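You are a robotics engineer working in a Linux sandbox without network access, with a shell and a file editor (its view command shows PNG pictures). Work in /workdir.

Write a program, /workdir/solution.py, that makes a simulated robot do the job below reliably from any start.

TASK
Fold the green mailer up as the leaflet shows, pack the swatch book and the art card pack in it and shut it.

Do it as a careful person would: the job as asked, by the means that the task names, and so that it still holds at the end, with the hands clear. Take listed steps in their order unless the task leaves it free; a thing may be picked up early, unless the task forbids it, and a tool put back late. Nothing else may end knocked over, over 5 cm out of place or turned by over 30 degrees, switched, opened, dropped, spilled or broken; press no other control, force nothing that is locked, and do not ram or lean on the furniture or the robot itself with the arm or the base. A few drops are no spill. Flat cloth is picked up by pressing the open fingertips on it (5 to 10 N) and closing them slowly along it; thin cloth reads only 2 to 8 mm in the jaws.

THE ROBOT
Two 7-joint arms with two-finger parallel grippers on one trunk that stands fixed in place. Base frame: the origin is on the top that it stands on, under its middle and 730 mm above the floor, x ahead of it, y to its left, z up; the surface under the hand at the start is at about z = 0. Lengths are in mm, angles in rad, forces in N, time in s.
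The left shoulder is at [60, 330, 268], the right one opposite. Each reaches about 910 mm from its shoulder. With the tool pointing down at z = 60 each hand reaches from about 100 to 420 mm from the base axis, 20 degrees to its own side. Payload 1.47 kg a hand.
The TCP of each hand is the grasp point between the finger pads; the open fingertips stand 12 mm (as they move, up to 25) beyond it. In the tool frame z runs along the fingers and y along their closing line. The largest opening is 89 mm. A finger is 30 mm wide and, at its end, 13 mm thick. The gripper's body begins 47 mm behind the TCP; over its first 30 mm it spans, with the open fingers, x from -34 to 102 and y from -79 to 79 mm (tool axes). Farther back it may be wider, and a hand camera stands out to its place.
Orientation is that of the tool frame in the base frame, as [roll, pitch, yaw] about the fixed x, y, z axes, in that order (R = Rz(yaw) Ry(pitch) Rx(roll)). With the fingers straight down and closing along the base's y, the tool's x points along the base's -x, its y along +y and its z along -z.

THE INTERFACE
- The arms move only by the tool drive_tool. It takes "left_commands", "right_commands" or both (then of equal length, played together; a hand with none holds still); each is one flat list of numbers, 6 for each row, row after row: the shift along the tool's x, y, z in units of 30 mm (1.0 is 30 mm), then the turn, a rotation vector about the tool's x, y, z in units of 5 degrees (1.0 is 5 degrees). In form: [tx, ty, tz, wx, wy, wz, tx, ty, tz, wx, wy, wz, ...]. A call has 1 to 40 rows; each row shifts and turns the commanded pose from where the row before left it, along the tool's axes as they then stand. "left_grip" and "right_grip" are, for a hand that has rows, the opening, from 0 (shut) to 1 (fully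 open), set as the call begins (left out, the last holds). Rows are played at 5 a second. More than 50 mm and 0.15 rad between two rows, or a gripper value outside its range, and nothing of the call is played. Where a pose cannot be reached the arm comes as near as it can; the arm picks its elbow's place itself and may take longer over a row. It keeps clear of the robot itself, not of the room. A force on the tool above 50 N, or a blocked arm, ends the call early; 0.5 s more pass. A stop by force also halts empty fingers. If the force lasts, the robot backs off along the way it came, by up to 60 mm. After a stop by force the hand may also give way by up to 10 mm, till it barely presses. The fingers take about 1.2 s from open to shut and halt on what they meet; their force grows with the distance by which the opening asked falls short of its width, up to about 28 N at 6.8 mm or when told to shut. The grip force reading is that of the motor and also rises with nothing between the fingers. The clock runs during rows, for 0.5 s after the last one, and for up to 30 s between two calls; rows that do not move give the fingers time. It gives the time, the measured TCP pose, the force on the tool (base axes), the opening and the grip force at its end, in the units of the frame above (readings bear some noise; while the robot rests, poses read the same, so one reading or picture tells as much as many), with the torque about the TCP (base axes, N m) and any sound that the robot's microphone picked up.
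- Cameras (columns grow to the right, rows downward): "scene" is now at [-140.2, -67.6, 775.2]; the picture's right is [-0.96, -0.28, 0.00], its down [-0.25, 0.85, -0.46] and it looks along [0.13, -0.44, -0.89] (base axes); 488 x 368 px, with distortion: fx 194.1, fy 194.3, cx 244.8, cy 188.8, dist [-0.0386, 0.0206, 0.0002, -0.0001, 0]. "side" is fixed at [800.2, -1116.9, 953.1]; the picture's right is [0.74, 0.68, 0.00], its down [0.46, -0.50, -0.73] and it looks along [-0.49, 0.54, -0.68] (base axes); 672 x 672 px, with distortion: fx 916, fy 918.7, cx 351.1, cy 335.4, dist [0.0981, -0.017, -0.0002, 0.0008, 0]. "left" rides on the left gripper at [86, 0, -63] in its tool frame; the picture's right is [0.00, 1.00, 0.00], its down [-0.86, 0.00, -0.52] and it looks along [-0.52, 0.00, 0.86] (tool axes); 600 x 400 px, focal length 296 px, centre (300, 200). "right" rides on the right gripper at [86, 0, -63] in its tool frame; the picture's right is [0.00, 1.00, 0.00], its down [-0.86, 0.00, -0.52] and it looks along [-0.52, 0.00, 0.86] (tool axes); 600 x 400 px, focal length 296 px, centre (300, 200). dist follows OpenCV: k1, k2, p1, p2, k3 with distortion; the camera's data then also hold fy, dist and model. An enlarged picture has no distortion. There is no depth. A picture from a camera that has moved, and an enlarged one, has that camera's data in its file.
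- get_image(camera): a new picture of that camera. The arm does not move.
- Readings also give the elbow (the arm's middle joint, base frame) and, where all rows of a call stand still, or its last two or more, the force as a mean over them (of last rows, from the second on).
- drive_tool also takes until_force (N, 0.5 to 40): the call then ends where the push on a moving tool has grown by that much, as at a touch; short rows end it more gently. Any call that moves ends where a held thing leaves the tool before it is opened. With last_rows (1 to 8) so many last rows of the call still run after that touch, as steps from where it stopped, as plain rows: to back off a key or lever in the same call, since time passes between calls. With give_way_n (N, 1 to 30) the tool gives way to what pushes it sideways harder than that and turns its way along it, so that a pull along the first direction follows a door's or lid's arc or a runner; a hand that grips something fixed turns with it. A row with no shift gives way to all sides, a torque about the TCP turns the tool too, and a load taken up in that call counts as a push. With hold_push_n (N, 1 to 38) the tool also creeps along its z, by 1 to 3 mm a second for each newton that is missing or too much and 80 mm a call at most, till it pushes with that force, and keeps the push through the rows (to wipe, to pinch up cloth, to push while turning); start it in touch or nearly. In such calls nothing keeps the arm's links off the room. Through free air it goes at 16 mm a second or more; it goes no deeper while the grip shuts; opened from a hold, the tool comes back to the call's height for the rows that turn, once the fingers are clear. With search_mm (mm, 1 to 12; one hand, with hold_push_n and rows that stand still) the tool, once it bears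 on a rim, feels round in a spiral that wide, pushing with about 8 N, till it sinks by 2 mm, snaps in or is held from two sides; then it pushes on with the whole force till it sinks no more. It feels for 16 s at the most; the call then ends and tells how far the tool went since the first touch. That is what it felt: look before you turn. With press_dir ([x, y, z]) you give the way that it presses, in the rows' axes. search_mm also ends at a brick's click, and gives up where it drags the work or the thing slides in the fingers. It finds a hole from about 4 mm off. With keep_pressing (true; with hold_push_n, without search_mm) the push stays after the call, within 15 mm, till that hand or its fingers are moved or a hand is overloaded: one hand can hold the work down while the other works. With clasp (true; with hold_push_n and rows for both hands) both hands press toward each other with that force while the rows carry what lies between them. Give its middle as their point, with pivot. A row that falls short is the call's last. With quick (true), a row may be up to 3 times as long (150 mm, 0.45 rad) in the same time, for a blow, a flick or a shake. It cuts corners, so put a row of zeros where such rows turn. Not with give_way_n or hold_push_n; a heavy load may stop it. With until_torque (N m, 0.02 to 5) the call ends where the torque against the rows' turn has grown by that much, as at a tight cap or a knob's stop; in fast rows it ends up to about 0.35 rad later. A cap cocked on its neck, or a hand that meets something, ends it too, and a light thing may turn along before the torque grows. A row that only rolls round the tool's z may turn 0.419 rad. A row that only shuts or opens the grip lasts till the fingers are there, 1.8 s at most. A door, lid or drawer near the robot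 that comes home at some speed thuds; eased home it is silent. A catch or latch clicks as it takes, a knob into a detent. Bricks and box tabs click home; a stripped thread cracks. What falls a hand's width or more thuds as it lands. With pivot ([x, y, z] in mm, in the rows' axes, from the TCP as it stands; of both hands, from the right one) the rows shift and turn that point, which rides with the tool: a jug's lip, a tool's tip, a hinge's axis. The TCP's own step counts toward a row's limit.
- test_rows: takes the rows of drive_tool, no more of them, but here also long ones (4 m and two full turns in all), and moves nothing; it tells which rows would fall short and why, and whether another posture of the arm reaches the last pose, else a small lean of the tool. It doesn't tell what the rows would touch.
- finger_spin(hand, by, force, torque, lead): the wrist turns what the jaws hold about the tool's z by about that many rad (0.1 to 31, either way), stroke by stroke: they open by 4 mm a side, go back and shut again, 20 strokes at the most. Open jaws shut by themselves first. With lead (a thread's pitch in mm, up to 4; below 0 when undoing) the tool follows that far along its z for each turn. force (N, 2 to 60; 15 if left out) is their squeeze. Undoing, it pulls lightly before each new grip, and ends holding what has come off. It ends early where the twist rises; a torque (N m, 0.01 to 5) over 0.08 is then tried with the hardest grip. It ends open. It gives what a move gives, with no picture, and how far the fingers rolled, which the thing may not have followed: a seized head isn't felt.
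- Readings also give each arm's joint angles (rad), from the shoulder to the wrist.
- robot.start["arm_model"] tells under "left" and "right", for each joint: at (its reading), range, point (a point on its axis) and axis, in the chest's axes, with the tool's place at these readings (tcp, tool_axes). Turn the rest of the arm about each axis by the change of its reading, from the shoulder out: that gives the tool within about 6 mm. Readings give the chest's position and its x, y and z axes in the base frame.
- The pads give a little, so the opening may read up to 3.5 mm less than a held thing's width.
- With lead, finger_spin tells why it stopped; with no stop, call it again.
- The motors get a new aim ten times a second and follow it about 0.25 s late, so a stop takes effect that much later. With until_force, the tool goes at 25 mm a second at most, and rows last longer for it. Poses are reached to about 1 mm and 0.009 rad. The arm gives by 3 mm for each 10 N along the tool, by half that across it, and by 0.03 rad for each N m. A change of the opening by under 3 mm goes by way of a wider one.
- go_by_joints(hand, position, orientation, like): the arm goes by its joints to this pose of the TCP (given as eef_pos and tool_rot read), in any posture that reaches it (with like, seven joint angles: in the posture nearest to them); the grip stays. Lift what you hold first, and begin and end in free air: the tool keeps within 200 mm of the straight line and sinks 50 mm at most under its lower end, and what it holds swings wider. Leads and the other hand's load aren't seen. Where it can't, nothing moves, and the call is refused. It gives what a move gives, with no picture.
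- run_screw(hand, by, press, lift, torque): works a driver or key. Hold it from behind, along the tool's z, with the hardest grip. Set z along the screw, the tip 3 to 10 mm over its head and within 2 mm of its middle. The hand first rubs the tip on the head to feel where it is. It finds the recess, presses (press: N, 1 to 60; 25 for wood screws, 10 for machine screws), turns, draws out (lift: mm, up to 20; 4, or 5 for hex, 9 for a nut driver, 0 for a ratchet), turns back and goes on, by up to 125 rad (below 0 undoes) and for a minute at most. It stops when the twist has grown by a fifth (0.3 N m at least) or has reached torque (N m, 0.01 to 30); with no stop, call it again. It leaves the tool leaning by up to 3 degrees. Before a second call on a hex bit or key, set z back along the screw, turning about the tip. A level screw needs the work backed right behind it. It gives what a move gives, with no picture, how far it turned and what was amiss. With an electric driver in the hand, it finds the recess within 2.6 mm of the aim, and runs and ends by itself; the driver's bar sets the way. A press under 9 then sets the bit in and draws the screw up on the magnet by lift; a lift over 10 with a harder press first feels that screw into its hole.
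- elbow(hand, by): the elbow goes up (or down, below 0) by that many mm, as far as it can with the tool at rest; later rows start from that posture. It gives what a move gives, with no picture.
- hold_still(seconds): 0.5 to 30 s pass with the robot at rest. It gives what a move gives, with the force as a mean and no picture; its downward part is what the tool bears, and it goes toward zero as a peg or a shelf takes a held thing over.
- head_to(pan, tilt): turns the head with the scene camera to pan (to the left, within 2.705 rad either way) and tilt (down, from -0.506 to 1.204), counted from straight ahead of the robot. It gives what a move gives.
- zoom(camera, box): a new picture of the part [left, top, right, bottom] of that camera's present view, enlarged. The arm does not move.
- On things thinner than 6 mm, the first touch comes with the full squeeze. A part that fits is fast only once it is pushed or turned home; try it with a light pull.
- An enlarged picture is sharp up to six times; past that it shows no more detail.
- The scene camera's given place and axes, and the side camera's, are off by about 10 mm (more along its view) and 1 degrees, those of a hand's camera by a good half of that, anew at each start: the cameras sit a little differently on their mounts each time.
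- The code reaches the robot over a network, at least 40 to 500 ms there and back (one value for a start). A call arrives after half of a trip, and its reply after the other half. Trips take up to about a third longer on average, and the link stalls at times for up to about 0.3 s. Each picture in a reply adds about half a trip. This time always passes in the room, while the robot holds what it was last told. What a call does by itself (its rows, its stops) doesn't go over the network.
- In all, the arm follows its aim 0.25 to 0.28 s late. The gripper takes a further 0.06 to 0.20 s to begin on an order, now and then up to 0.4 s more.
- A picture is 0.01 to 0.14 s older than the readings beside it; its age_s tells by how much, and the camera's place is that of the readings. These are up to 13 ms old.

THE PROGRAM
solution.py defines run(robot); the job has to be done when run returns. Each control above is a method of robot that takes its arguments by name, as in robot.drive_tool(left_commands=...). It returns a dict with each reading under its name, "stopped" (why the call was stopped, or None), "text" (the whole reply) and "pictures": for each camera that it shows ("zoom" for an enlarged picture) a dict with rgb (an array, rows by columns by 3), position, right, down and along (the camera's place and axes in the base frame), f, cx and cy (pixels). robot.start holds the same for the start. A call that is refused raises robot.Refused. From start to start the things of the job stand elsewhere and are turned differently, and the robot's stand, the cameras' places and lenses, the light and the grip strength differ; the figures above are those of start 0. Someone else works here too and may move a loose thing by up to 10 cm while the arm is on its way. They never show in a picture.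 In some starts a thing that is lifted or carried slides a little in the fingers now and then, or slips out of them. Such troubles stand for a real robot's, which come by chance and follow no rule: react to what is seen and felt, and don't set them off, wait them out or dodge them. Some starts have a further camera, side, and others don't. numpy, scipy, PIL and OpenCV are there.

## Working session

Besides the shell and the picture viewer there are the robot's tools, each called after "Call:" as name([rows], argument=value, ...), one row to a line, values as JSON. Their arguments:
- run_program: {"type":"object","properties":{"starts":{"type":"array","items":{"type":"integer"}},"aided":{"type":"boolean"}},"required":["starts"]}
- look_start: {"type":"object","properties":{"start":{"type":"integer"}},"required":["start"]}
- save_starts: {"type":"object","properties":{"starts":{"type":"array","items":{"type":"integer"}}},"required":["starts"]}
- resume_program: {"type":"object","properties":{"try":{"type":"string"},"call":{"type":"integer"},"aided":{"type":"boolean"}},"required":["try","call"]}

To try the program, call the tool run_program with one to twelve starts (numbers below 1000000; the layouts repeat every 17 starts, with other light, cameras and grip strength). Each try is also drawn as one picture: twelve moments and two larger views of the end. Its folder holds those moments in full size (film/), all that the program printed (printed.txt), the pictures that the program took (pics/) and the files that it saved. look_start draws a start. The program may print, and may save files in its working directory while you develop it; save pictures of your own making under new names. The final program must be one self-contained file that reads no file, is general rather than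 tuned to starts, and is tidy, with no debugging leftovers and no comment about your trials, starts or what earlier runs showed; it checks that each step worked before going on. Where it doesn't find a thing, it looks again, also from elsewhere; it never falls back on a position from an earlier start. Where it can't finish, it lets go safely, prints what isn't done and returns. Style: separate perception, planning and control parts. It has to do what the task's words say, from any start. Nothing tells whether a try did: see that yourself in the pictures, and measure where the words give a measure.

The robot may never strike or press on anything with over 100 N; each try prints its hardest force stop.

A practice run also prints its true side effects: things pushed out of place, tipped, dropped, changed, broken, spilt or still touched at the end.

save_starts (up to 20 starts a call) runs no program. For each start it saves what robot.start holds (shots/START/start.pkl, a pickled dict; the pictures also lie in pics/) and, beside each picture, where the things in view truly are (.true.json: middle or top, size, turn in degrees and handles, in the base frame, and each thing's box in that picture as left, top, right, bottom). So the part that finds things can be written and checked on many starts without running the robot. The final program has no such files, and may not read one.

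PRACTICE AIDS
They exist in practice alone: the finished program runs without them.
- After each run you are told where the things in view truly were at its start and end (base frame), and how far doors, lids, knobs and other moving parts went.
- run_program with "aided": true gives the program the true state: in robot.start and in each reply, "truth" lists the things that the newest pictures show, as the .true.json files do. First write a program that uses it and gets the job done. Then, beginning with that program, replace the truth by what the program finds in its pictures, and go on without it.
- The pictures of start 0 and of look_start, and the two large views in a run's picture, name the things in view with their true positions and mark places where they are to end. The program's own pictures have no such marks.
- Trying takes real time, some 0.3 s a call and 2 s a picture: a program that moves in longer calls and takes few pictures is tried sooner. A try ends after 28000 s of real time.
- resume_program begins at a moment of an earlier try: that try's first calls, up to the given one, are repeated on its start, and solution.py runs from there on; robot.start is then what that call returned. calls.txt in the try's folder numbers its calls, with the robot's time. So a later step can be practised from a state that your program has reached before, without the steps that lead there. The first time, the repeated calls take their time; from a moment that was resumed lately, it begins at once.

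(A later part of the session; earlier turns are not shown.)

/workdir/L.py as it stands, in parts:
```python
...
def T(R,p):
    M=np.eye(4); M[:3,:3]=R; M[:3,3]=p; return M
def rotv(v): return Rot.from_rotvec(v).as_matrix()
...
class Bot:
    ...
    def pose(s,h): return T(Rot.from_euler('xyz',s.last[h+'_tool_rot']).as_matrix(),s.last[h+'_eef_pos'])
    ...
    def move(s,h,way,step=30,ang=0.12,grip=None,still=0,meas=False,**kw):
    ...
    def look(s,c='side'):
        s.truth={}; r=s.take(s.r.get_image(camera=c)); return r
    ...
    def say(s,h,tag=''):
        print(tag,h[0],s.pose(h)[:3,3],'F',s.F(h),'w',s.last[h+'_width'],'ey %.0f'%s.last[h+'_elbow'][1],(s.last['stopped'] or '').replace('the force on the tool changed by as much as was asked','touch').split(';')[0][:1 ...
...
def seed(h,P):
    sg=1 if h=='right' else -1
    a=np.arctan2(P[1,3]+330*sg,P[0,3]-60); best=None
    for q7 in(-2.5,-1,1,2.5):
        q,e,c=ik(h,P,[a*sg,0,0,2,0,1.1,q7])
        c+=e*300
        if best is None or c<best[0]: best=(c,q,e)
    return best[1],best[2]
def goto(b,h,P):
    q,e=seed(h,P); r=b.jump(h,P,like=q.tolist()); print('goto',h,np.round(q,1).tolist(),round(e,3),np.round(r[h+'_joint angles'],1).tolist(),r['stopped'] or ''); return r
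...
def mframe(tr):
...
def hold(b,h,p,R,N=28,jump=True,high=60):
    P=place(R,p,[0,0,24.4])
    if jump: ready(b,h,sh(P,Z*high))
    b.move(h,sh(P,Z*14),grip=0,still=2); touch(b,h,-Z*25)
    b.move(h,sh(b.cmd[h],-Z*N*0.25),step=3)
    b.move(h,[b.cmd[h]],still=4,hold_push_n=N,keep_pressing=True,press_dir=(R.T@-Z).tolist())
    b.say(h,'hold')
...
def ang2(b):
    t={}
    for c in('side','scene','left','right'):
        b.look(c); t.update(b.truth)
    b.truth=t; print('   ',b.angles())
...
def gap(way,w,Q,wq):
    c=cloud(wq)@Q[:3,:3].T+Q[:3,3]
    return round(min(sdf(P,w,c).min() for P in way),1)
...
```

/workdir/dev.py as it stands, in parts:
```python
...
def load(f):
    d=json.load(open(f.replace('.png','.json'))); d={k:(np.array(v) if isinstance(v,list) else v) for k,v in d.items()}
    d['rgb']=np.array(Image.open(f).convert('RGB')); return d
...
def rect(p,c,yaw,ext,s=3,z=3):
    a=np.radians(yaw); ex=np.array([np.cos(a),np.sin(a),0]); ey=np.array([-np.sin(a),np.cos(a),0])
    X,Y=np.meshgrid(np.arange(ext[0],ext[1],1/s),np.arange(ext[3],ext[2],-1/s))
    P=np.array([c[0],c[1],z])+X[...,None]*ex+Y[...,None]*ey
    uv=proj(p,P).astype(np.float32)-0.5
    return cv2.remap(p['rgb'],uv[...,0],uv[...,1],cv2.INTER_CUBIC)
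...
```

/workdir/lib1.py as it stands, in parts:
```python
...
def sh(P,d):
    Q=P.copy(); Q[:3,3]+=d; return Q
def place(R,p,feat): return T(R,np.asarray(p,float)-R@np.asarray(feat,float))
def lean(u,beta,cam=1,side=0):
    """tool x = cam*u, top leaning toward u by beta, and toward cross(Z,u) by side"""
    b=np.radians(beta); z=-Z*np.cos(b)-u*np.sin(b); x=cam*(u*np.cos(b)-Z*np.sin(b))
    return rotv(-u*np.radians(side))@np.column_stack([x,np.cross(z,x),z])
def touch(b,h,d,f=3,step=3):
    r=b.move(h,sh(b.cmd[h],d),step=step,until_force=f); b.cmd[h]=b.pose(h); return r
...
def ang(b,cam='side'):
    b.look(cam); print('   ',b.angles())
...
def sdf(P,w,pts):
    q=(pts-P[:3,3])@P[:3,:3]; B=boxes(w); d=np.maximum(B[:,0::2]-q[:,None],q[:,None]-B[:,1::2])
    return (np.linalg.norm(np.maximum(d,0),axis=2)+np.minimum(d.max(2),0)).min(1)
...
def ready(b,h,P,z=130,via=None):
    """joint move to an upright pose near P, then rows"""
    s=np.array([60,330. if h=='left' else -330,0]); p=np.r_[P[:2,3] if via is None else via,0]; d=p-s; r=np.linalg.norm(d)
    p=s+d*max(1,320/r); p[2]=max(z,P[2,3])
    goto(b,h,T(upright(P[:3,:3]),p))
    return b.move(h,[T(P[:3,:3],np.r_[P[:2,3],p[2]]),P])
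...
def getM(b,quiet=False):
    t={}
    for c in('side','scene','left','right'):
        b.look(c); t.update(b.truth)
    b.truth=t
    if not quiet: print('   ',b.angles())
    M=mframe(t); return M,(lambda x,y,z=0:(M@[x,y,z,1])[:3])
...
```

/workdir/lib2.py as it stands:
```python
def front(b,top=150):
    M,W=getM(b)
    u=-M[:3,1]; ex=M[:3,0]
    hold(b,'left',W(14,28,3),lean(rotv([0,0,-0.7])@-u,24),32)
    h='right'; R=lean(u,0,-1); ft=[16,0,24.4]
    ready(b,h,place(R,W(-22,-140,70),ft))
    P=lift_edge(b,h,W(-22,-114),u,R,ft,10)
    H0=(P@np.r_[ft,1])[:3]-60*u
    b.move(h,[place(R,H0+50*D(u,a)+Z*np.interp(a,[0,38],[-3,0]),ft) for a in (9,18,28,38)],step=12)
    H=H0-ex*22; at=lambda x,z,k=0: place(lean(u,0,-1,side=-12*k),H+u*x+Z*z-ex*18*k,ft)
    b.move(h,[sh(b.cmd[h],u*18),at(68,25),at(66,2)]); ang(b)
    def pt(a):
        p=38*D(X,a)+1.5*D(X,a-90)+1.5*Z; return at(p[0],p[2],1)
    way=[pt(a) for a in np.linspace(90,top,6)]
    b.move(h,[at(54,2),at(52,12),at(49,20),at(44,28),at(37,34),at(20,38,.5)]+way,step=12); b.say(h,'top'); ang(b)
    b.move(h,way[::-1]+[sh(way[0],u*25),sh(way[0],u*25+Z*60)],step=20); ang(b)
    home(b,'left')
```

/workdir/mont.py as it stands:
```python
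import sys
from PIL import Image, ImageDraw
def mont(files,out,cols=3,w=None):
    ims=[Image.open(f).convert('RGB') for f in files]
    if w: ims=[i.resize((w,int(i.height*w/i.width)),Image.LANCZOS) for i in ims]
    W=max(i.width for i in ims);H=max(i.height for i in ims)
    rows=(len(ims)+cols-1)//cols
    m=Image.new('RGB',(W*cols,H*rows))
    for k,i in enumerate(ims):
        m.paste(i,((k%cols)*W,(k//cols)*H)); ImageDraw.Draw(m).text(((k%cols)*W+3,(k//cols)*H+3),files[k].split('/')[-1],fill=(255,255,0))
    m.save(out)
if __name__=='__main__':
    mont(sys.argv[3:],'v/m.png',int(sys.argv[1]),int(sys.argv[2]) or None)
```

Call:
run_program(starts=[6], aided=true)

```text
start 6: the program crashed; ended at 11 s after 3 calls; force stops 0; side effects: none; picture: runs/028_start6/film.png
truly, at the start (base frame, mm): green mailer middle [265.0, -9.0, 2.0], turned 92.0 degrees; swatch book middle [246.0, -392.0, 9.0], turned 88.0 degrees; green mailer inside top [261.0, -9.0, 3.0], turned 92.0 degrees; art card pack middle [262.0, 266.0, 9.0], turned 38.0 degrees; green mailer right front ear middle [344.0, 104.0, 2.0], turned to -0.0 degrees (shut 90.0, open 0.0); green mailer front wall middle [349.0, -5.0, 2.0], turned to -0.0 degrees (shut 90.0, open 0.0); green mailer right outer wall middle [260.0, 110.0, 2.0], turned to -0.0 degrees (shut 90.0, open 0.0); green mailer right wall top middle [259.0, 144.0, 2.0], turned to 0.0 degrees (shut 90.0, open 0.0); green mailer right inner wall middle [257.0, 177.0, 2.0], turned to 0.0 degrees (shut 90.0, open 0.0); green mailer left front ear middle [353.0, -114.0, 2.0], turned to -0.0 degrees (shut 90.0, open 0.0); green mailer left inner wall middle [273.0, -195.0, 2.0], turned to 0.0 degrees (shut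 90.0, open 0.0); green mailer right back ear middle [178.0, 96.0, 2.0], turned to 0.0 degrees (shut 90.0, open 0.0); green mailer left wall top middle [272.0, -161.0, 2.0], turned to 0.0 degrees (shut 90.0, open 0.0); green mailer back wall middle [181.0, -12.0, 2.0], turned to -0.0 degrees (shut 90.0, open 0.0); green mailer left outer wall middle [271.0, -128.0, 2.0], turned to -0.0 degrees (shut 90.0, open 0.0); green mailer left back ear middle [187.0, -121.0, 2.0], turned to 0.0 degrees (shut 90.0, open 0.0)
truly, at the end (base frame, mm): green mailer middle [265.0, -9.0, 2.0], turned 92.0 degrees; swatch book middle [246.0, -392.0, 9.0], turned 88.0 degrees; green mailer inside top [261.0, -9.0, 3.0], turned 92.0 degrees; art card pack middle [262.0, 266.0, 9.0], turned 38.0 degrees; green mailer left inner wall middle [273.0, -195.0, 2.0], turned to 0.0 degrees (shut 90.0, open 0.0); green mailer left wall top middle [272.0, -161.0, 2.0], turned to 0.0 degrees (shut 90.0, open 0.0); green mailer right inner wall middle [257.0, 177.0, 2.0], turned to 0.0 degrees (shut 90.0, open 0.0); green mailer left front ear middle [353.0, -114.0, 2.0], turned to -0.0 degrees (shut 90.0, open 0.0); green mailer left outer wall middle [271.0, -128.0, 2.0], turned to -0.0 degrees (shut 90.0, open 0.0); green mailer right wall top middle [259.0, 144.0, 2.0], turned to 0.0 degrees (shut 90.0, open 0.0); green mailer right front ear middle [344.0, 104.0, 2.0], turned to -0.0 degrees (shut 90.0, open 0.0); green mailer left back ear middle [187.0, -121.0, 2.0], turned to 0.0 degrees (shut 90.0, open 0.0); green mailer right outer wall middle [260.0, 110.0, 2.0], turned to -0.0 degrees (shut 90.0, open 0.0)
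truly, parts that move: green mailer right front ear turns from 90 (shut) to 0 (open) degrees: -0 at the start, -0 to -0 on the way, -0 at the end; green mailer front wall turns from 90 (shut) to 0 (open) degrees: -0 at the start, -0 to -0 on the way, -0 at the end; green mailer right outer wall turns from 90 (shut) to 0 (open) degrees: -0 at the start, -0 to -0 on the way, -0 at the end; green mailer right wall top turns from 90 (shut) to 0 (open) degrees: 0 at the start, 0 to 0 on the way, 0 at the end; green mailer right inner wall turns from 90 (shut) to 0 (open) degrees: 0 at the start, 0 to 0 on the way, 0 at the end; green mailer left front ear turns from 90 (shut) to 0 (open) degrees: -0 at the start, -0 to -0 on the way, -0 at the end; green mailer left inner wall turns from 90 (shut) to 0 (open) degrees: 0 at the start, 0 to 0 on the way, 0 at the end; green mailer right back ear turns from 90 (shut) to 0 (open) degrees: 0 at the start, 0 to 0 on the way, 0 at the end
 'size': [176.0, 108.0, 3.0], 'yaw': 92.0, 'tilt': 0, 'foot_top_z': [0.0, 3.0]}
swatch book {'centre': [246.0, -392.0, 9.0], 'size': [92.0, 52.0, 18.0], 'yaw': 88.0, 'tilt': 0, 'foot_top_z': [0.0, 18.0]}
inside {'top': [261.0, -9.0, 3.0], 'size': [132.0, 81.0], 'yaw': 92.0}
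art card pack {'centre': [262.0, 266.0, 9.0], 'size': [92.0, 54.0, 17.0], 'yaw': 38.0, 'tilt': 0, 'foot_top_z': [0.0, 17.0]}
left inner wall {'centre': [273.0, -195.0, 2.0], 'handles': [[274.0, -217.0, 2.0]], 'moves': 'turns', 'axis': [-1.0, -0.04, 0.0], 'pivot': [272.0, -165.0, 2.0], 'now': 0.0, 'shut_open': [90.0, 0.0]}
left wall top {'centre': [272.0, -161.0, 2.0], 'moves': 'turns', 'axis': [-1.0, -0.04, 0.0], 'pivot': [272.0, -158.0, 2.0], 'now': 0.0, 'shut_open': [90.0, 0.0]}
right inner wall {'centre': [257.0, 177.0, 2.0], 'handles': [[256.0, 200.0, 2.0]], 'moves': 'turns', 'axis': [1.0, 0.04, 0.0], 'pivot': [259.0, 147.0, 2.0], 'now': 0.0, 'shut_open': [90.0, 0.0]}
left front ear {'centre': [353.0, -114.0, 2.0], 'handles': [[350.0, -132.0, 2.0]], 'moves': 'turns', 'axis': [-1.0, -0.04, 0.0], 'pivot': [354.0, -90.0, 2.0], 'now': -0.0, 'shut_open': [90.0, 0.0]}
left outer wall {'centre': [271.0, -128.0, 2.0], 'moves': 'turns', 'axis': [-1.0, -0.04, 0.0], 'pivot': [269.0, -97.0, 2.0], 'now': -0.0, 'shut_open': [90.0, 0.0]}
right wall top {'centre': [259.0, 144.0, 2.0], 'moves': 'turns', 'axis': [1.0, 0.04, 0.0], 'pivot': [259.0, 141.0, 2.0], 'now': 0.0, 'shut_open': [90.0, 0.0]}
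right front ear {'centre': [344.0, 104.0, 2.0], 'handles': [[339.0, 122.0, 2.0]], 'moves': 'turns', 'axis': [1.0, 0.04, 0.0], 'pivot': [347.0, 80.0, 2.0], 'now': -0.0, 'shut_open': [90.0, 0.0]}
left back ear {'centre': [187.0, -121.0, 2.0], 'handles': [[192.0, -139.0, 2.0]], 'moves': 'turns', 'axis': [-1.0, -0.04, 0.0], 'pivot': [184.0, -97.0, 2.0], 'now': 0.0, 'shut_open': [90.0, 0.0]}
right outer wall {'centre': [260.0, 110.0, 2.0], 'moves': 'turns', 'axis': [1.0, 0.04, 0.0], 'pivot': [262.0, 80.0, 2.0], 'now': -0.0, 'shut_open': [90.0, 0.0]}
Traceback (most recent call last):
  File "solution.py", line 225, in run
    bs=np.array([t['box'] for n,t in b.truth.items() if 'now' in t]); bx=[bs[:,0].min()-5,bs[:,1].min()-5,bs[:,2].max()+5,bs[:,3].max()+5]
                 ~^^^^^^^
KeyError: 'box'
```

```bash
cd /workdir; cat > model.py <<'E'
# name: (parent, hinge point, hinge axis, outline) in the flat blank's frame
def _panels():
    P={'base':(None,None,None,[(-88.3,-54),(88.3,-54),(88.3,54),(-88.3,54)])}
    P['front']=('base',(0,-54),(-1,0),[(-84.8,-54),(-84.8,-114),(-10,-114),(-7,-107),(0,-104),(7,-107),(10,-114),(84.8,-114),(84.8,-54)])
    P['back']=('base',(0,54),(1,0),[(84.8,54),(84.8,115.2),(-84.8,115.2),(-84.8,54)])
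    P['lid']=('back',(0,115.2),(1,0),[(77,115.2),(77,219.5),(-77,219.5),(-77,115.2)])
    P['tuck']=('lid',(0,219.5),(1,0),[(76,219.5),(76,250),(70,266),(55,274),(-55,274),(-70,266),(-76,250),(-76,219.5)])
    for s,n in((1,'+'),(-1,'-')):
        f=lambda pts:[(s*x,y) for x,y in pts][::s]
        ear=[(84.8,56),(133.5,56),(133.5,97.5),(109.3,110.5),(84.8,113)]
        P['bear'+n]=('back',(s*84.8,0),(0,-s),f(ear))
        P['fear'+n]=('front',(s*84.8,0),(0,-s),f([(x,-y) for x,y in ear][::-1]))
        P['wing'+n]=('lid',(s*77,0),(0,-s),f([(77,117),(127.5,160),(127.5,194),(77,212)]))
        P['outer'+n]=('base',(s*88.3,0),(0,-s),f([(88.3,-54),(149.3,-54),(149.3,54),(88.3,54)]))
        P['top'+n]=('outer'+n,(s*149.3,0),(0,-s),f([(149.3,-51),(156.1,-51),(156.1,51),(149.3,51)]))
        P['inner'+n]=('top'+n,(s*156.1,0),(0,-s),f([(156.1,-48),(213.5,-48),(213.5,-38),(217.4,-38),(217.4,-18),(213.5,-18),(213.5,18),(217.4,18),(217.4,38),(213.5,38),(213.5,48),(156.1,48)]))
    return P
PANELS=_panels()
def frames(fold):
    out={}
    for n,(par,pt,ax,_) in PANELS.items():
        if par is None: out[n]=np.eye(4); continue
        R=rotv(np.r_[ax,0]*np.radians(fold.get(n,0))); p=np.r_[pt,1.5]
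        out[n]=out[par]@T(R,p-R@p)
    return out
def outline(fold,M=np.eye(4),z=1.5):
    F=frames(fold)
    return {n:(np.c_[np.array(v[3],float),np.full(len(v[3]),z),np.ones(len(v[3]))]@(M@F[n]).T)[:,:3] for n,v in PANELS.items()}
def _fill(poly,step=5):
    import cv2
    poly=np.array(poly,np.float32); lo,hi=poly.min(0),poly.max(0)
    g=[(x,y) for x in np.arange(lo[0],hi[0],step) for y in np.arange(lo[1],hi[1],step) if cv2.pointPolygonTest(poly,(float(x),float(y)),False)>=0]
    for a,c in zip(poly,np.roll(poly,-1,0)): g+=list(np.linspace(a,c,int(np.linalg.norm(c-a)/step)+2))
    g=np.array(g); return np.c_[g,np.full(len(g),1.5),np.ones(len(g))]
FILL={n:_fill(v[3]) for n,v in PANELS.items()}
def clear(P,w,fold,M=np.eye(4),lim=12):
    F=frames(fold); out={}
    for n in PANELS:
        d=sdf(P,w,(FILL[n]@(M@F[n]).T)[:,:3]).min()-1.5
        if d<lim: out[n]=round(d)
    return out
TN={'front wall':'front','back wall':'back','lid':'lid','tuck flap':'tuck'}
for a,n in(('right','+'),('left','-')):
    TN.update({a+' front ear':'fear'+n,a+' back ear':'bear'+n,a+' lid wing':'wing'+n,a+' outer wall':'outer'+n,a+' wall top':'top'+n,a+' inner wall':'inner'+n})
def folds(tr): return {TN[n]:t['now'] for n,t in tr.items() if n in TN}
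def _ang(s):
    f=folds(s.truth); m=s.truth.get('green mailer')
    return ' '.join(f'{n}={f[n]:.0f}' for n in PANELS if n in f and abs(f[n])>=1.5)+' ?'+','.join(n for n in list(PANELS)[1:] if n not in f)+(' M=%s %s tilt %s'%(m['centre'],m['yaw'],m['tilt']) if m else '')
Bot.angles=_ang
E
cat > exp.py <<'E'
def run(robot):
    b=Bot(robot)
    goto(b,'right',T(lean(X,0,-1),[400,-250,200]))
    goto(b,'left',T(lean(X,0,-1),[350,400,250]))
    b.look('side'); M=mframe(b.truth); print(M)
    P=place(lean(Y,0,1),[265,-9,3],[0,0,24.4])
    ready(b,'left',sh(P,Z*30)); b.move('left',b.cmd['left'],grip=1)
    P=place(lean(Y,0,1),[265,-9,3],[0,0,12.2])
    for N in(2,4):
        b.move('left',sh(P,Z*10)); touch(b,'left',-Z*20); b.move('left',sh(b.cmd['left'],-Z*N)); b.say('left'); Q=b.cmd['left']
        b.move('left',T(rotv(Z*0.5)@Q[:3,:3],Q[:3,3]),ang=0.05); b.say('left'); ang(b)
        b.move('left',sh(b.cmd['left'],X*60),step=12); b.say('left'); ang(b)
        b.move('left',sh(b.cmd['left'],Z*30))
    goto(b,'left',T(lean(X,0,-1),[350,400,250]))
    r=b.look('side'); p=r['pictures']['side']; M=mframe(b.truth); print(np.round(M,4).tolist())
    q=np.vstack(list(outline({},M).values()))-p['position']; u=p['f']*(q@p['right'])/(q@p['along'])+p['cx']; v=p['f']*(q@p['down'])/(q@p['along'])+p['cy']
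    robot.zoom(camera='side',box=[int(u.min()-15),int(v.min()-15),int(u.max()+15),int(v.max()+15)])
E
echo 'cat lib0.py lib1.py model.py lib2.py exp.py > solution.py; cat lib0.py lib1.py model.py lib2.py > L.py' > mk; sh mk
```

```text
(no output)
```

Call:
run_program(starts=[6], aided=true)

```text
start 6: the program ran to its end; ended at 40 s after 25 calls; force stops 0; side effects: none; picture: runs/029_start6/film.png
truly, at the start (base frame, mm): green mailer middle [265.0, -9.0, 2.0], turned 92.0 degrees; swatch book middle [246.0, -392.0, 9.0], turned 88.0 degrees; green mailer inside top [261.0, -9.0, 3.0], turned 92.0 degrees; art card pack middle [262.0, 266.0, 9.0], turned 38.0 degrees; green mailer right front ear middle [344.0, 104.0, 2.0], turned to -0.0 degrees (shut 90.0, open 0.0); green mailer front wall middle [349.0, -5.0, 2.0], turned to -0.0 degrees (shut 90.0, open 0.0); green mailer right outer wall middle [260.0, 110.0, 2.0], turned to -0.0 degrees (shut 90.0, open 0.0); green mailer right wall top middle [259.0, 144.0, 2.0], turned to 0.0 degrees (shut 90.0, open 0.0); green mailer right inner wall middle [257.0, 177.0, 2.0], turned to 0.0 degrees (shut 90.0, open 0.0); green mailer left front ear middle [353.0, -114.0, 2.0], turned to -0.0 degrees (shut 90.0, open 0.0); green mailer left inner wall middle [273.0, -195.0, 2.0], turned to 0.0 degrees (shut 90.0, open 0.0); green mailer right back ear middle [178.0, 96.0, 2.0], turned to 0.0 degrees (shut 90.0, open 0.0); green mailer left wall top middle [272.0, -161.0, 2.0], turned to 0.0 degrees (shut 90.0, open 0.0); green mailer back wall middle [181.0, -12.0, 2.0], turned to -0.0 degrees (shut 90.0, open 0.0); green mailer left outer wall middle [271.0, -128.0, 2.0], turned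 to -0.0 degrees (shut 90.0, open 0.0); green mailer left back ear middle [187.0, -121.0, 2.0], turned to 0.0 degrees (shut 90.0, open 0.0)
truly, at the end (base frame, mm): green mailer middle [320.0, -14.0, 2.0], turned 93.0 degrees; swatch book middle [246.0, -392.0, 9.0], turned 88.0 degrees; green mailer inside top [316.0, -14.0, 3.0], turned 93.0 degrees; art card pack middle [262.0, 266.0, 9.0], turned 38.0 degrees; green mailer left inner wall middle [329.0, -200.0, 2.0], turned to 0.0 degrees (shut 90.0, open 0.0); green mailer left wall top middle [327.0, -167.0, 2.0], turned to 0.0 degrees (shut 90.0, open 0.0); green mailer left front ear middle [408.0, -119.0, 2.0], turned to 0.0 degrees (shut 90.0, open 0.0); green mailer left outer wall middle [325.0, -133.0, 2.0], turned to 0.0 degrees (shut 90.0, open 0.0); green mailer left back ear middle [242.0, -127.0, 2.0], turned to 0.4 degrees (shut 90.0, open 0.0); green mailer front wall middle [404.0, -10.0, 2.0], turned to 0.1 degrees (shut 90.0, open 0.0); green mailer left lid wing middle [157.0, -122.0, 2.0], turned to 0.1 degrees (shut 90.0, open 0.0); green mailer right inner wall middle [310.0, 172.0, 2.0], turned to 0.0 degrees (shut 90.0, open 0.0); green mailer back wall middle [235.0, -18.0, 2.0], turned to 0.0 degrees (shut 90.0, open 0.0); green mailer right wall top middle [312.0, 139.0, 2.0], turned to 0.0 degrees (shut 90.0, open 0.0); green mailer right outer wall middle [314.0, 105.0, 2.0], turned to 0.0 degrees (shut 90.0, open 0.0); green mailer lid middle [152.0, -22.0, 2.0], turned to 0.0 degrees (shut 90.0, open 0.0)
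truly, parts that move: green mailer right front ear turns from 90 (shut) to 0 (open) degrees: -0 at the start, -0 to 0.1 on the way, 0.1 at the end; green mailer front wall turns from 90 (shut) to 0 (open) degrees: -0 at the start, -0 to 0.1 on the way, 0.1 at the end; green mailer right outer wall turns from 90 (shut) to 0 (open) degrees: -0 at the start, -0 to -0 on the way, 0 at the end; green mailer right wall top turns from 90 (shut) to 0 (open) degrees: 0 at the start, 0 to 0 on the way, 0 at the end; green mailer right inner wall turns from 90 (shut) to 0 (open) degrees: 0 at the start, 0 to 0 on the way, 0 at the end; green mailer left front ear turns from 90 (shut) to 0 (open) degrees: -0 at the start, -0 to -0 on the way, 0 at the end; green mailer left inner wall turns from 90 (shut) to 0 (open) degrees: 0 at the start, 0 to 0 on the way, 0 at the end; green mailer right back ear turns from 90 (shut) to 0 (open) degrees: 0 at the start, 0 to 0.3 on the way, 0.3 at the end
goto right [0.7, -0.4, -0.4, 2.5, -0.2, 1.0, -2.8] 0.0 [0.6, -0.4, -0.4, 2.5, -0.2, 1.0, -2.8] 
goto left [-0.6, -0.7, 0.3, 2.5, 0.2, 1.3, 2.7] 0.0 [-0.7, -0.7, 0.3, 2.5, 0.2, 1.3, 2.7] 
[[ -0.   -1.    0.  265.3]
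 [  1.   -0.    0.   -8.7]
 [  0.    0.    1.    0. ]
 [  0.    0.    0.    1. ]]
goto left [1.0, -0.1, 0.0, 2.5, 0.0, 0.8, 2.6] 0.0 [1.0, -0.1, 0.0, 2.5, 0.0, 0.8, 2.6] 
 l [265.3  -9.4  15.1] F [-1.4  0.5  3.9] w 88.9 ey 236 
 l [266.   -8.8  15.3] F [ 0.9 -0.2  2.3] w 88.9 ey 234 
     ?tuck,wing+,wing-,inner- M=[266.0, -9.0, 2.0] 93.0 tilt 0
 l [323.4  -8.6  15. ] F [-2.4  0.6  5.6] w 89.3 ey 218 
     ?lid,tuck,wing+,wing- M=[286.0, -12.0, 2.0] 92.0 tilt 0
 l [265.5  -9.9  15.2] F [-0.1  2.6  8. ] w 88.9 ey 233 
 l [265.7 -11.8  14.8] F [1.2 0.  6.4] w 88.9 ey 229 
     ?tuck,inner+,wing-,inner- M=[285.0, -11.0, 2.0] 93.0 tilt 0
 l [324.7  -9.8  14.4] F [-4.   1.6 10.3] w 89.9 ey 222 
     ?tuck,wing+,wing-,inner- M=[320.0, -14.0, 2.0] 93.0 tilt 0
goto left [-0.6, -0.7, 0.3, 2.5, 0.2, 1.3, 2.7] 0.0 [-0.7, -0.7, 0.3, 2.5, 0.2, 1.3, 2.7] 
[[-0.0502, -0.9987, 0.0, 319.5455], [0.9987, -0.0502, 0.0, -14.0], [0.0, 0.0, 1.0, 0.0], [0.0, 0.0, 0.0, 1.0]]
```

```bash
cd /workdir; ls runs/029_start6/pics | tail -4; cat > t1.py <<'E'
from L import *; from dev import *
p=load(sorted(glob.glob('runs/029_start6/pics/*zoom*.png'))[-1]); print(p['rgb'].shape)
ext=(-240,240,-135,295); s=2.5
im=rect(p,(319.5,-14),92.88,ext,s)
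for n,o in outline({}).items():
    cv2.polylines(im,[np.int32(np.c_[(o[:,0]-ext[0])*s,(ext[3]-o[:,1])*s])],True,(255,0,0),1)
Image.fromarray(im).save('v/a.png')
E
python3 t1.py
```

```text
030_side.json
030_side.png
031_zoom.json
031_zoom.png
(672, 672, 3)
```

View /workdir/v/a.png

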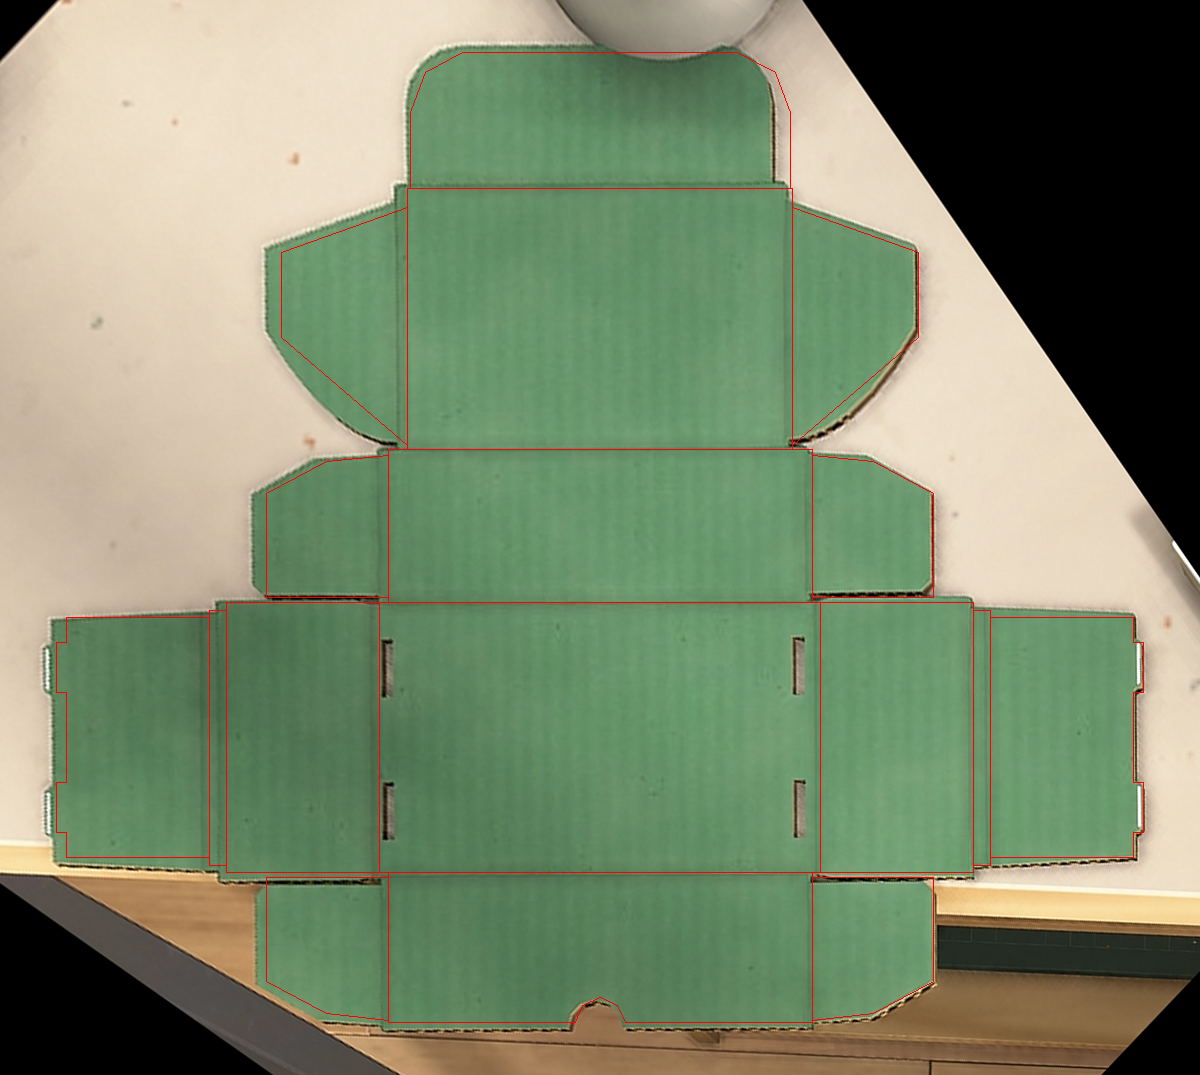

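```bash
cd /workdir; python3 - <<'E'
s=open('model.py').read()
s=s.replace("[(76,219.5),(76,250),(70,266),(55,274),(-55,274),(-70,266),(-76,250),(-76,219.5)]","[(72.5,219.5),(72.5,254),(67,268),(53,274),(-53,274),(-67,268),(-72.5,254),(-72.5,219.5)]")
s=s.replace("[(77,117),(127.5,160),(127.5,194),(77,212)]","[(77,117),(88,119),(100,126),(116,141),(128,161),(128,194),(77,212)]")
s=s.replace("[(156.1,-48),(213.5,-48)","[(156.1,-51),(213.5,-48)").replace("(213.5,48),(156.1,48)]","(213.5,48),(156.1,51)]")
open('model.py','w').write(s)
E
cat >> lib2.py <<'E'
inv=np.linalg.inv
def station(x,y,yaw=90): return T(rotv([0,0,np.radians(yaw)]),[x,y,0])
def wall_grip(xm,r,ln):
    """tool pose in the flat front wall's frame; camera and lean toward the side that xm is on"""
    s=np.sign(xm); a=np.radians(ln); z=np.array([-s*np.sin(a),np.cos(a),0]); x=np.array([s*np.cos(a),np.sin(a),0])
    return place(np.column_stack([x,np.cross(z,x),z]),[xm,-54-r,1.5],[0,0,24.4])
def held(M,th,G): return M@frames({'front':th})['front']@G
def grip_wall(b,h,M,G,th=90):
    P=held(M,th,G); up=-P[:3,2]
    ready(b,h,sh(P,up*70)); b.move(h,b.cmd[h],grip=0.75,still=3); b.move(h,P); b.move(h,P,grip=0,still=6); b.say(h,'grip')
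def let_go(b,h):
    P=b.cmd[h]; b.move(h,P,grip=0.75,still=5); b.move(h,sh(P,-P[:3,2]*75))
def swung(M,phi): return M@inv(frames({'back':phi})['back'])
def back(b,top=140):
    M,W=getM(b); G=wall_grip(-55,20,5); A,B='right','left'
    grip_wall(b,A,M,G)
    S=station(285,0); b.move(A,held(S,90,G),step=15); ang(b)
    W=lambda x,y,z=0:(S@[x,y,z,1])[:3]
    hold(b,B,W(62,98,3),lean(S[:3,1],15),20)
    psi=lambda p:np.interp(p,[0,90,150],[90,100,130])
    at=lambda p,S=S:held(swung(S,p),psi(p)-p,G)
    for p in(30,60,85):
        b.move(A,[at(q) for q in np.linspace(p-25,p,4)],step=15); b.say(A,p); b.say(B); 
    ang(b)
    touch(b,A,-Z*8,3,2); b.say(A,'down'); dz=b.cmd[A][:3,3]-at(85)[:3,3]; print(dz)
    b.move(A,sh(b.cmd[A],-Z*2.5)); b.say(A,'pre')
    P=b.pose(B); b.move(B,[sh(P,Z*15+Y*20),sh(P,Z*100+Y*40)],meas=True); b.say(A,'alone')
    S2=sh(S,X*50+dz-Z*2.5); b.move(A,at(85,S2),step=15); b.say(A,'slid'); ang(b)
    for p in(100,115,130,top):
        b.move(A,at(p,S2),step=10); b.say(A,p); ang(b)
    b.move(A,[at(p,S2) for p in np.linspace(top,70,6)],step=15); b.say(A); ang(b)
    S3=station(250,0)
    b.move(A,[held(sh(swung(S2,50),Z*15),60,G),held(sh(swung(sh(S3,X*45),25),Z*20),75,G),held(sh(S3,Z*10),90,G),held(S3,90,G)],step=15); b.say(A); ang2(b)
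E
cat > exp.py <<'E'
def run(robot):
    b=Bot(robot)
    goto(b,'right',T(lean(X,0,-1),[400,-250,200]))
    front(b,120)
    back(b)
E
sh mk; cat > t2.py <<'E'
from L import *
S=station(285,0); G=wall_grip(-55,20,5)
Bp=place(lean(S[:3,1],15),(S@[62,98,3,1])[:3],[0,0,24.4])
for p in(0,30,60,75,85,95):
    psi=np.interp(p,[0,90,150],[90,100,130]); M=swung(S,p); P=held(M,psi-p,G)
    print(p,P[:3,3],gap([P],3,Bp,0),clear(Bp,0,{'back':p,'front':psi-p},M),seed('right',P)[0])
print(seed('left',Bp))
E
python3 t2.py
```

```text
0 [339.  -57.1  45.8] 71.3 {'back': -3, 'lid': 0, 'bear+': 8, 'wing+': 2} [0.7 0.1 0.  2.6 0.1 0.4 2.2]
30 [322.  -57.1  99.7] 65.7 {'back': -3, 'lid': 0, 'bear+': 8, 'wing+': 2} [ 0.8 -0.1 -0.   2.6  0.   0.5  2.3]
60 [279.9 -57.1 139. ] 51.4 {'back': -3, 'lid': 0, 'bear+': 8, 'wing+': 2} [ 0.9 -0.4  0.   2.7 -0.1  0.6  2.5]
75 [252.5 -57.1 149.7] 35.2 {'back': -3, 'lid': 0, 'bear+': 8, 'wing+': 2} [ 0.9 -0.5  0.1  2.8 -0.   0.7  2.6]
85 [233.1 -57.1 152.8] 31.4 {'back': -3, 'lid': 0, 'bear+': 8, 'wing+': 2} [ 0.8 -0.6  0.3  2.8  0.1  0.7  2.5]
95 [212.  -57.1 152.3] 21.7 {'base': 9, 'front': 0, 'back': -3, 'lid': 0, 'bear+': 8, 'fear+': 3, 'wing+': 2} [ 0.6 -0.7  0.6  2.8  0.3  0.7  2.5]
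(array([ 1.2, -0.1,  0. ,  2.9, -0.8,  0.3, -1.2]), np.float64(4.850409927460161e-16))
```

Call:
run_program(starts=[6], aided=true)

```text
start 6: the program ran to its end; ended at 103 s after 69 calls; force stops 0; side effects: mailer front is still touched; mailer flap is still touched; picture: runs/030_start6/film.png
truly, at the start (base frame, mm): green mailer middle [265.0, -9.0, 2.0], turned 92.0 degrees; swatch book middle [246.0, -392.0, 9.0], turned 88.0 degrees; green mailer inside top [261.0, -9.0, 3.0], turned 92.0 degrees; art card pack middle [262.0, 266.0, 9.0], turned 38.0 degrees; green mailer right front ear middle [344.0, 104.0, 2.0], turned to -0.0 degrees (shut 90.0, open 0.0); green mailer front wall middle [349.0, -5.0, 2.0], turned to -0.0 degrees (shut 90.0, open 0.0); green mailer right outer wall middle [260.0, 110.0, 2.0], turned to -0.0 degrees (shut 90.0, open 0.0); green mailer right wall top middle [259.0, 144.0, 2.0], turned to 0.0 degrees (shut 90.0, open 0.0); green mailer right inner wall middle [257.0, 177.0, 2.0], turned to 0.0 degrees (shut 90.0, open 0.0); green mailer left front ear middle [353.0, -114.0, 2.0], turned to -0.0 degrees (shut 90.0, open 0.0); green mailer left inner wall middle [273.0, -195.0, 2.0], turned to 0.0 degrees (shut 90.0, open 0.0); green mailer right back ear middle [178.0, 96.0, 2.0], turned to 0.0 degrees (shut 90.0, open 0.0); green mailer left wall top middle [272.0, -161.0, 2.0], turned to 0.0 degrees (shut 90.0, open 0.0); green mailer back wall middle [181.0, -12.0, 2.0], turned to -0.0 degrees (shut 90.0, open 0.0); green mailer left outer wall middle [271.0, -128.0, 2.0], turned to -0.0 degrees (shut 90.0, open 0.0); green mailer left back ear middle [187.0, -121.0, 2.0], turned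 to 0.0 degrees (shut 90.0, open 0.0)
truly, at the end (base frame, mm): green mailer middle [251.0, 3.0, 2.0], turned 91.0 degrees; swatch book middle [246.0, -392.0, 9.0], turned 88.0 degrees; green mailer inside top [247.0, 3.0, 3.0], turned 91.0 degrees; art card pack middle [260.0, 268.0, 9.0], turned 34.0 degrees; green mailer left front ear middle [308.0, -105.0, 31.0], turned to -0.0 degrees (shut 90.0, open 0.0); green mailer front wall middle [307.0, 3.0, 32.0], turned to 86.0 degrees (shut 90.0, open 0.0); green mailer left outer wall middle [252.0, -116.0, 2.0], turned to 0.9 degrees (shut 90.0, open 0.0); green mailer right back ear middle [167.0, 110.0, 7.0], turned to 0.4 degrees (shut 90.0, open 0.0); green mailer left wall top middle [253.0, -150.0, 2.0], turned to -0.0 degrees (shut 90.0, open 0.0); green mailer right outer wall middle [250.0, 122.0, 2.0], turned to 0.2 degrees (shut 90.0, open 0.0); green mailer right lid wing middle [83.0, 100.0, 18.0], turned to 0.6 degrees (shut 90.0, open 0.0); green mailer left inner wall middle [253.0, -183.0, 3.0], turned to -0.0 degrees (shut 90.0, open 0.0); green mailer right wall top middle [249.0, 156.0, 2.0], turned to 0.0 degrees (shut 90.0, open 0.0); green mailer left back ear middle [170.0, -107.0, 7.0], turned to 1.1 degrees (shut 90.0, open 0.0); green mailer back wall middle [167.0, 2.0, 7.0], turned to 9.6 degrees (shut 90.0, open 0.0); green mailer right front ear middle [308.0, 112.0, 30.0], turned to -6.5 degrees (shut 90.0, open 0.0)
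truly, parts that move: green mailer right front ear turns from 90 (shut) to 0 (open) degrees: -0 at the start, -20.4 to -0 on the way, -6.5 at the end; green mailer front wall turns from 90 (shut) to 0 (open) degrees: -0 at the start, -0 to 108.6 on the way, 86 at the end; green mailer right outer wall turns from 90 (shut) to 0 (open) degrees: -0 at the start, -0 to 0.2 on the way, 0.2 at the end; green mailer right wall top turns from 90 (shut) to 0 (open) degrees: 0 at the start, 0 to 0 on the way, 0 at the end; green mailer right inner wall turns from 90 (shut) to 0 (open) degrees: 0 at the start, 0 to 0 on the way, -0 at the end; green mailer left front ear turns from 90 (shut) to 0 (open) degrees: -0 at the start, -0 to -0 on the way, -0 at the end; green mailer left inner wall turns from 90 (shut) to 0 (open) degrees: 0 at the start, 0 to 0 on the way, -0 at the end; green mailer right back ear turns from 90 (shut) to 0 (open) degrees: 0 at the start, 0 to 0.4 on the way, 0.4 at the end
 M=[264.0, -9.0, 2.0] 92.0 tilt 0
    front=56 ?tuck,wing-,top-,inner- M=[264.0, -9.0, 2.0] 92.0 tilt 0
goto left [0.4, -0.6, -0.0, 2.7, -0.0, 1.1, 1.9] 0.0 [0.3, -0.6, 0.0, 2.7, 0.0, 1.1, 1.9] 
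    front=56 ?lid,tuck,wing+,wing- M=[264.0, -9.0, 2.0] 92.0 tilt 0
goto right [0.8, -0.2, -0.0, 2.6, -0.0, 0.8, 2.3] 0.0 [0.8, -0.2, 0.0, 2.6, 0.0, 0.8, 2.3] 
grip r [322.  -63.9  51.6] F [-2.1 -0.5  9.5] w 3.4 ey -290 
    front=89 ?lid,tuck,wing+,wing- M=[284.0, 1.0, 2.0] 90.0 tilt 0
goto left [1.1, -0.4, 0.0, 2.7, 0.0, 0.8, -2.0] 0.0 [1.1, -0.4, 0.0, 2.7, 0.0, 0.8, -2.0] 
h1 l [180.8  61.8  29.8] F [ 2.2  5.2 17.8] w 0.3 ey 311 
hold l [180.9  62.   29.8] F [-1.8  1.2 17.9] w 0.3 ey 311 
30 r [325.7 -57.2 106.1] F [ 5.6 -3.7  1.7] w 3.0 ey -321 
 l [180.4  61.9  30. ] F [-2.4 -0.3 15.4] w 0.3 ey 314 
60 r [284.7 -57.6 146.3] F [ 3.8 -2.5  1.9] w 3.3 ey -366 
 l [180.4  62.1  29.8] F [-2.4  0.7 20.5] w 0.3 ey 314 
85 r [234.9 -56.9 160.6] F [ 2.6 -1.9  1.4] w 3.3 ey -400 
 l [180.5  62.   29.7] F [-2.3  3.7 23.3] w 0.3 ey 312 
    front=17 back=80 lid=3 ?tuck,bear-,wing-,inner- M=[237.0, 0.0, 58.0] 89.0 tilt 83
down r [235.6 -57.1 158.4] F [ 2.5 -1.   1.2] w 3.3 ey -401 stopped in row 3 (right hand): touch
[2.5 0.  5.6]
pre r [235.5 -57.  157.7] F [ 3.  -4.6  4.7] w 3.3 ey -398 
alone r [234.6 -55.4 155.5] F [-0.3  0.2 -0.7] w 2.7 ey -396 
slid r [285.3 -54.6 155. ] F [ 0.5  0.5 -0.1] w 2.7 ey -369 
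    front=44 back=49 ?lid,tuck,bear-,wing- M=[262.0, 3.0, 62.0] 91.0 tilt 55
100 r [252.6 -56.2 152.4] F [ 0.6  0.3 -0.7] w 2.7 ey -389 
    front=50 back=49 ?lid,tuck,bear-,wing- M=[233.0, 1.0, 61.0] 91.0 tilt 55
115 r [220.5 -55.8 143.5] F [-0.1  0.9  0.3] w 2.7 ey -408 
    front=57 back=51 ?lid,tuck,wing+,wing- M=[208.0, 2.0, 53.0] 91.0 tilt 55
130 r [192.4 -56.9 127. ] F [4.7 1.1 2.6] w 3.0 ey -411 
    front=71 back=48 fear+=-10 ?lid,tuck,wing+,wing- M=[182.0, 1.0, 44.0] 90.0 tilt 49
SHORT right hand out of reach, approached as far as the arm can: row 2 (row 2: the arm would meet the robot's body; short by 7.0 mm and 0.017 rad)
140 r [186.9 -56.1 122. ] F [ 5.7 -0.2  5. ] w 3.3 ey -408 
    front=76 back=45 fear+=-20 outer-=2 ?lid,tuck,wing+,wing- M=[176.0, 3.0, 43.0] 88.0 tilt 45
 r [327.3 -57.2 152.1] F [-0.2  0.1 -0.6] w 2.8 ey -336 
    front=44 back=45 fear+=-6 ?lid,tuck,bear-,wing- M=[296.0, 0.0, 61.0] 91.0 tilt 50
 r [308.8 -54.7  51.1] F [-1.3 -0.5  7.8] w 2.8 ey -289 
    front=86 back=10 fear+=-6 ?lid,tuck,inner+,wing- M=[251.0, 3.0, 2.0] 91.0 tilt 0
```

```bash
cd /workdir; ls runs/030_start6/pics/*side.png | tail -9; python3 mont.py 3 0 $(ls runs/030_start6/pics/*side.png | tail -8 | sed -n '1p;2p;8p')
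```

```text
runs/030_start6/pics/046_side.png
runs/030_start6/pics/060_side.png
runs/030_start6/pics/066_side.png
runs/030_start6/pics/069_side.png
runs/030_start6/pics/071_side.png
runs/030_start6/pics/073_side.png
runs/030_start6/pics/076_side.png
runs/030_start6/pics/078_side.png
runs/030_start6/pics/081_side.png
```

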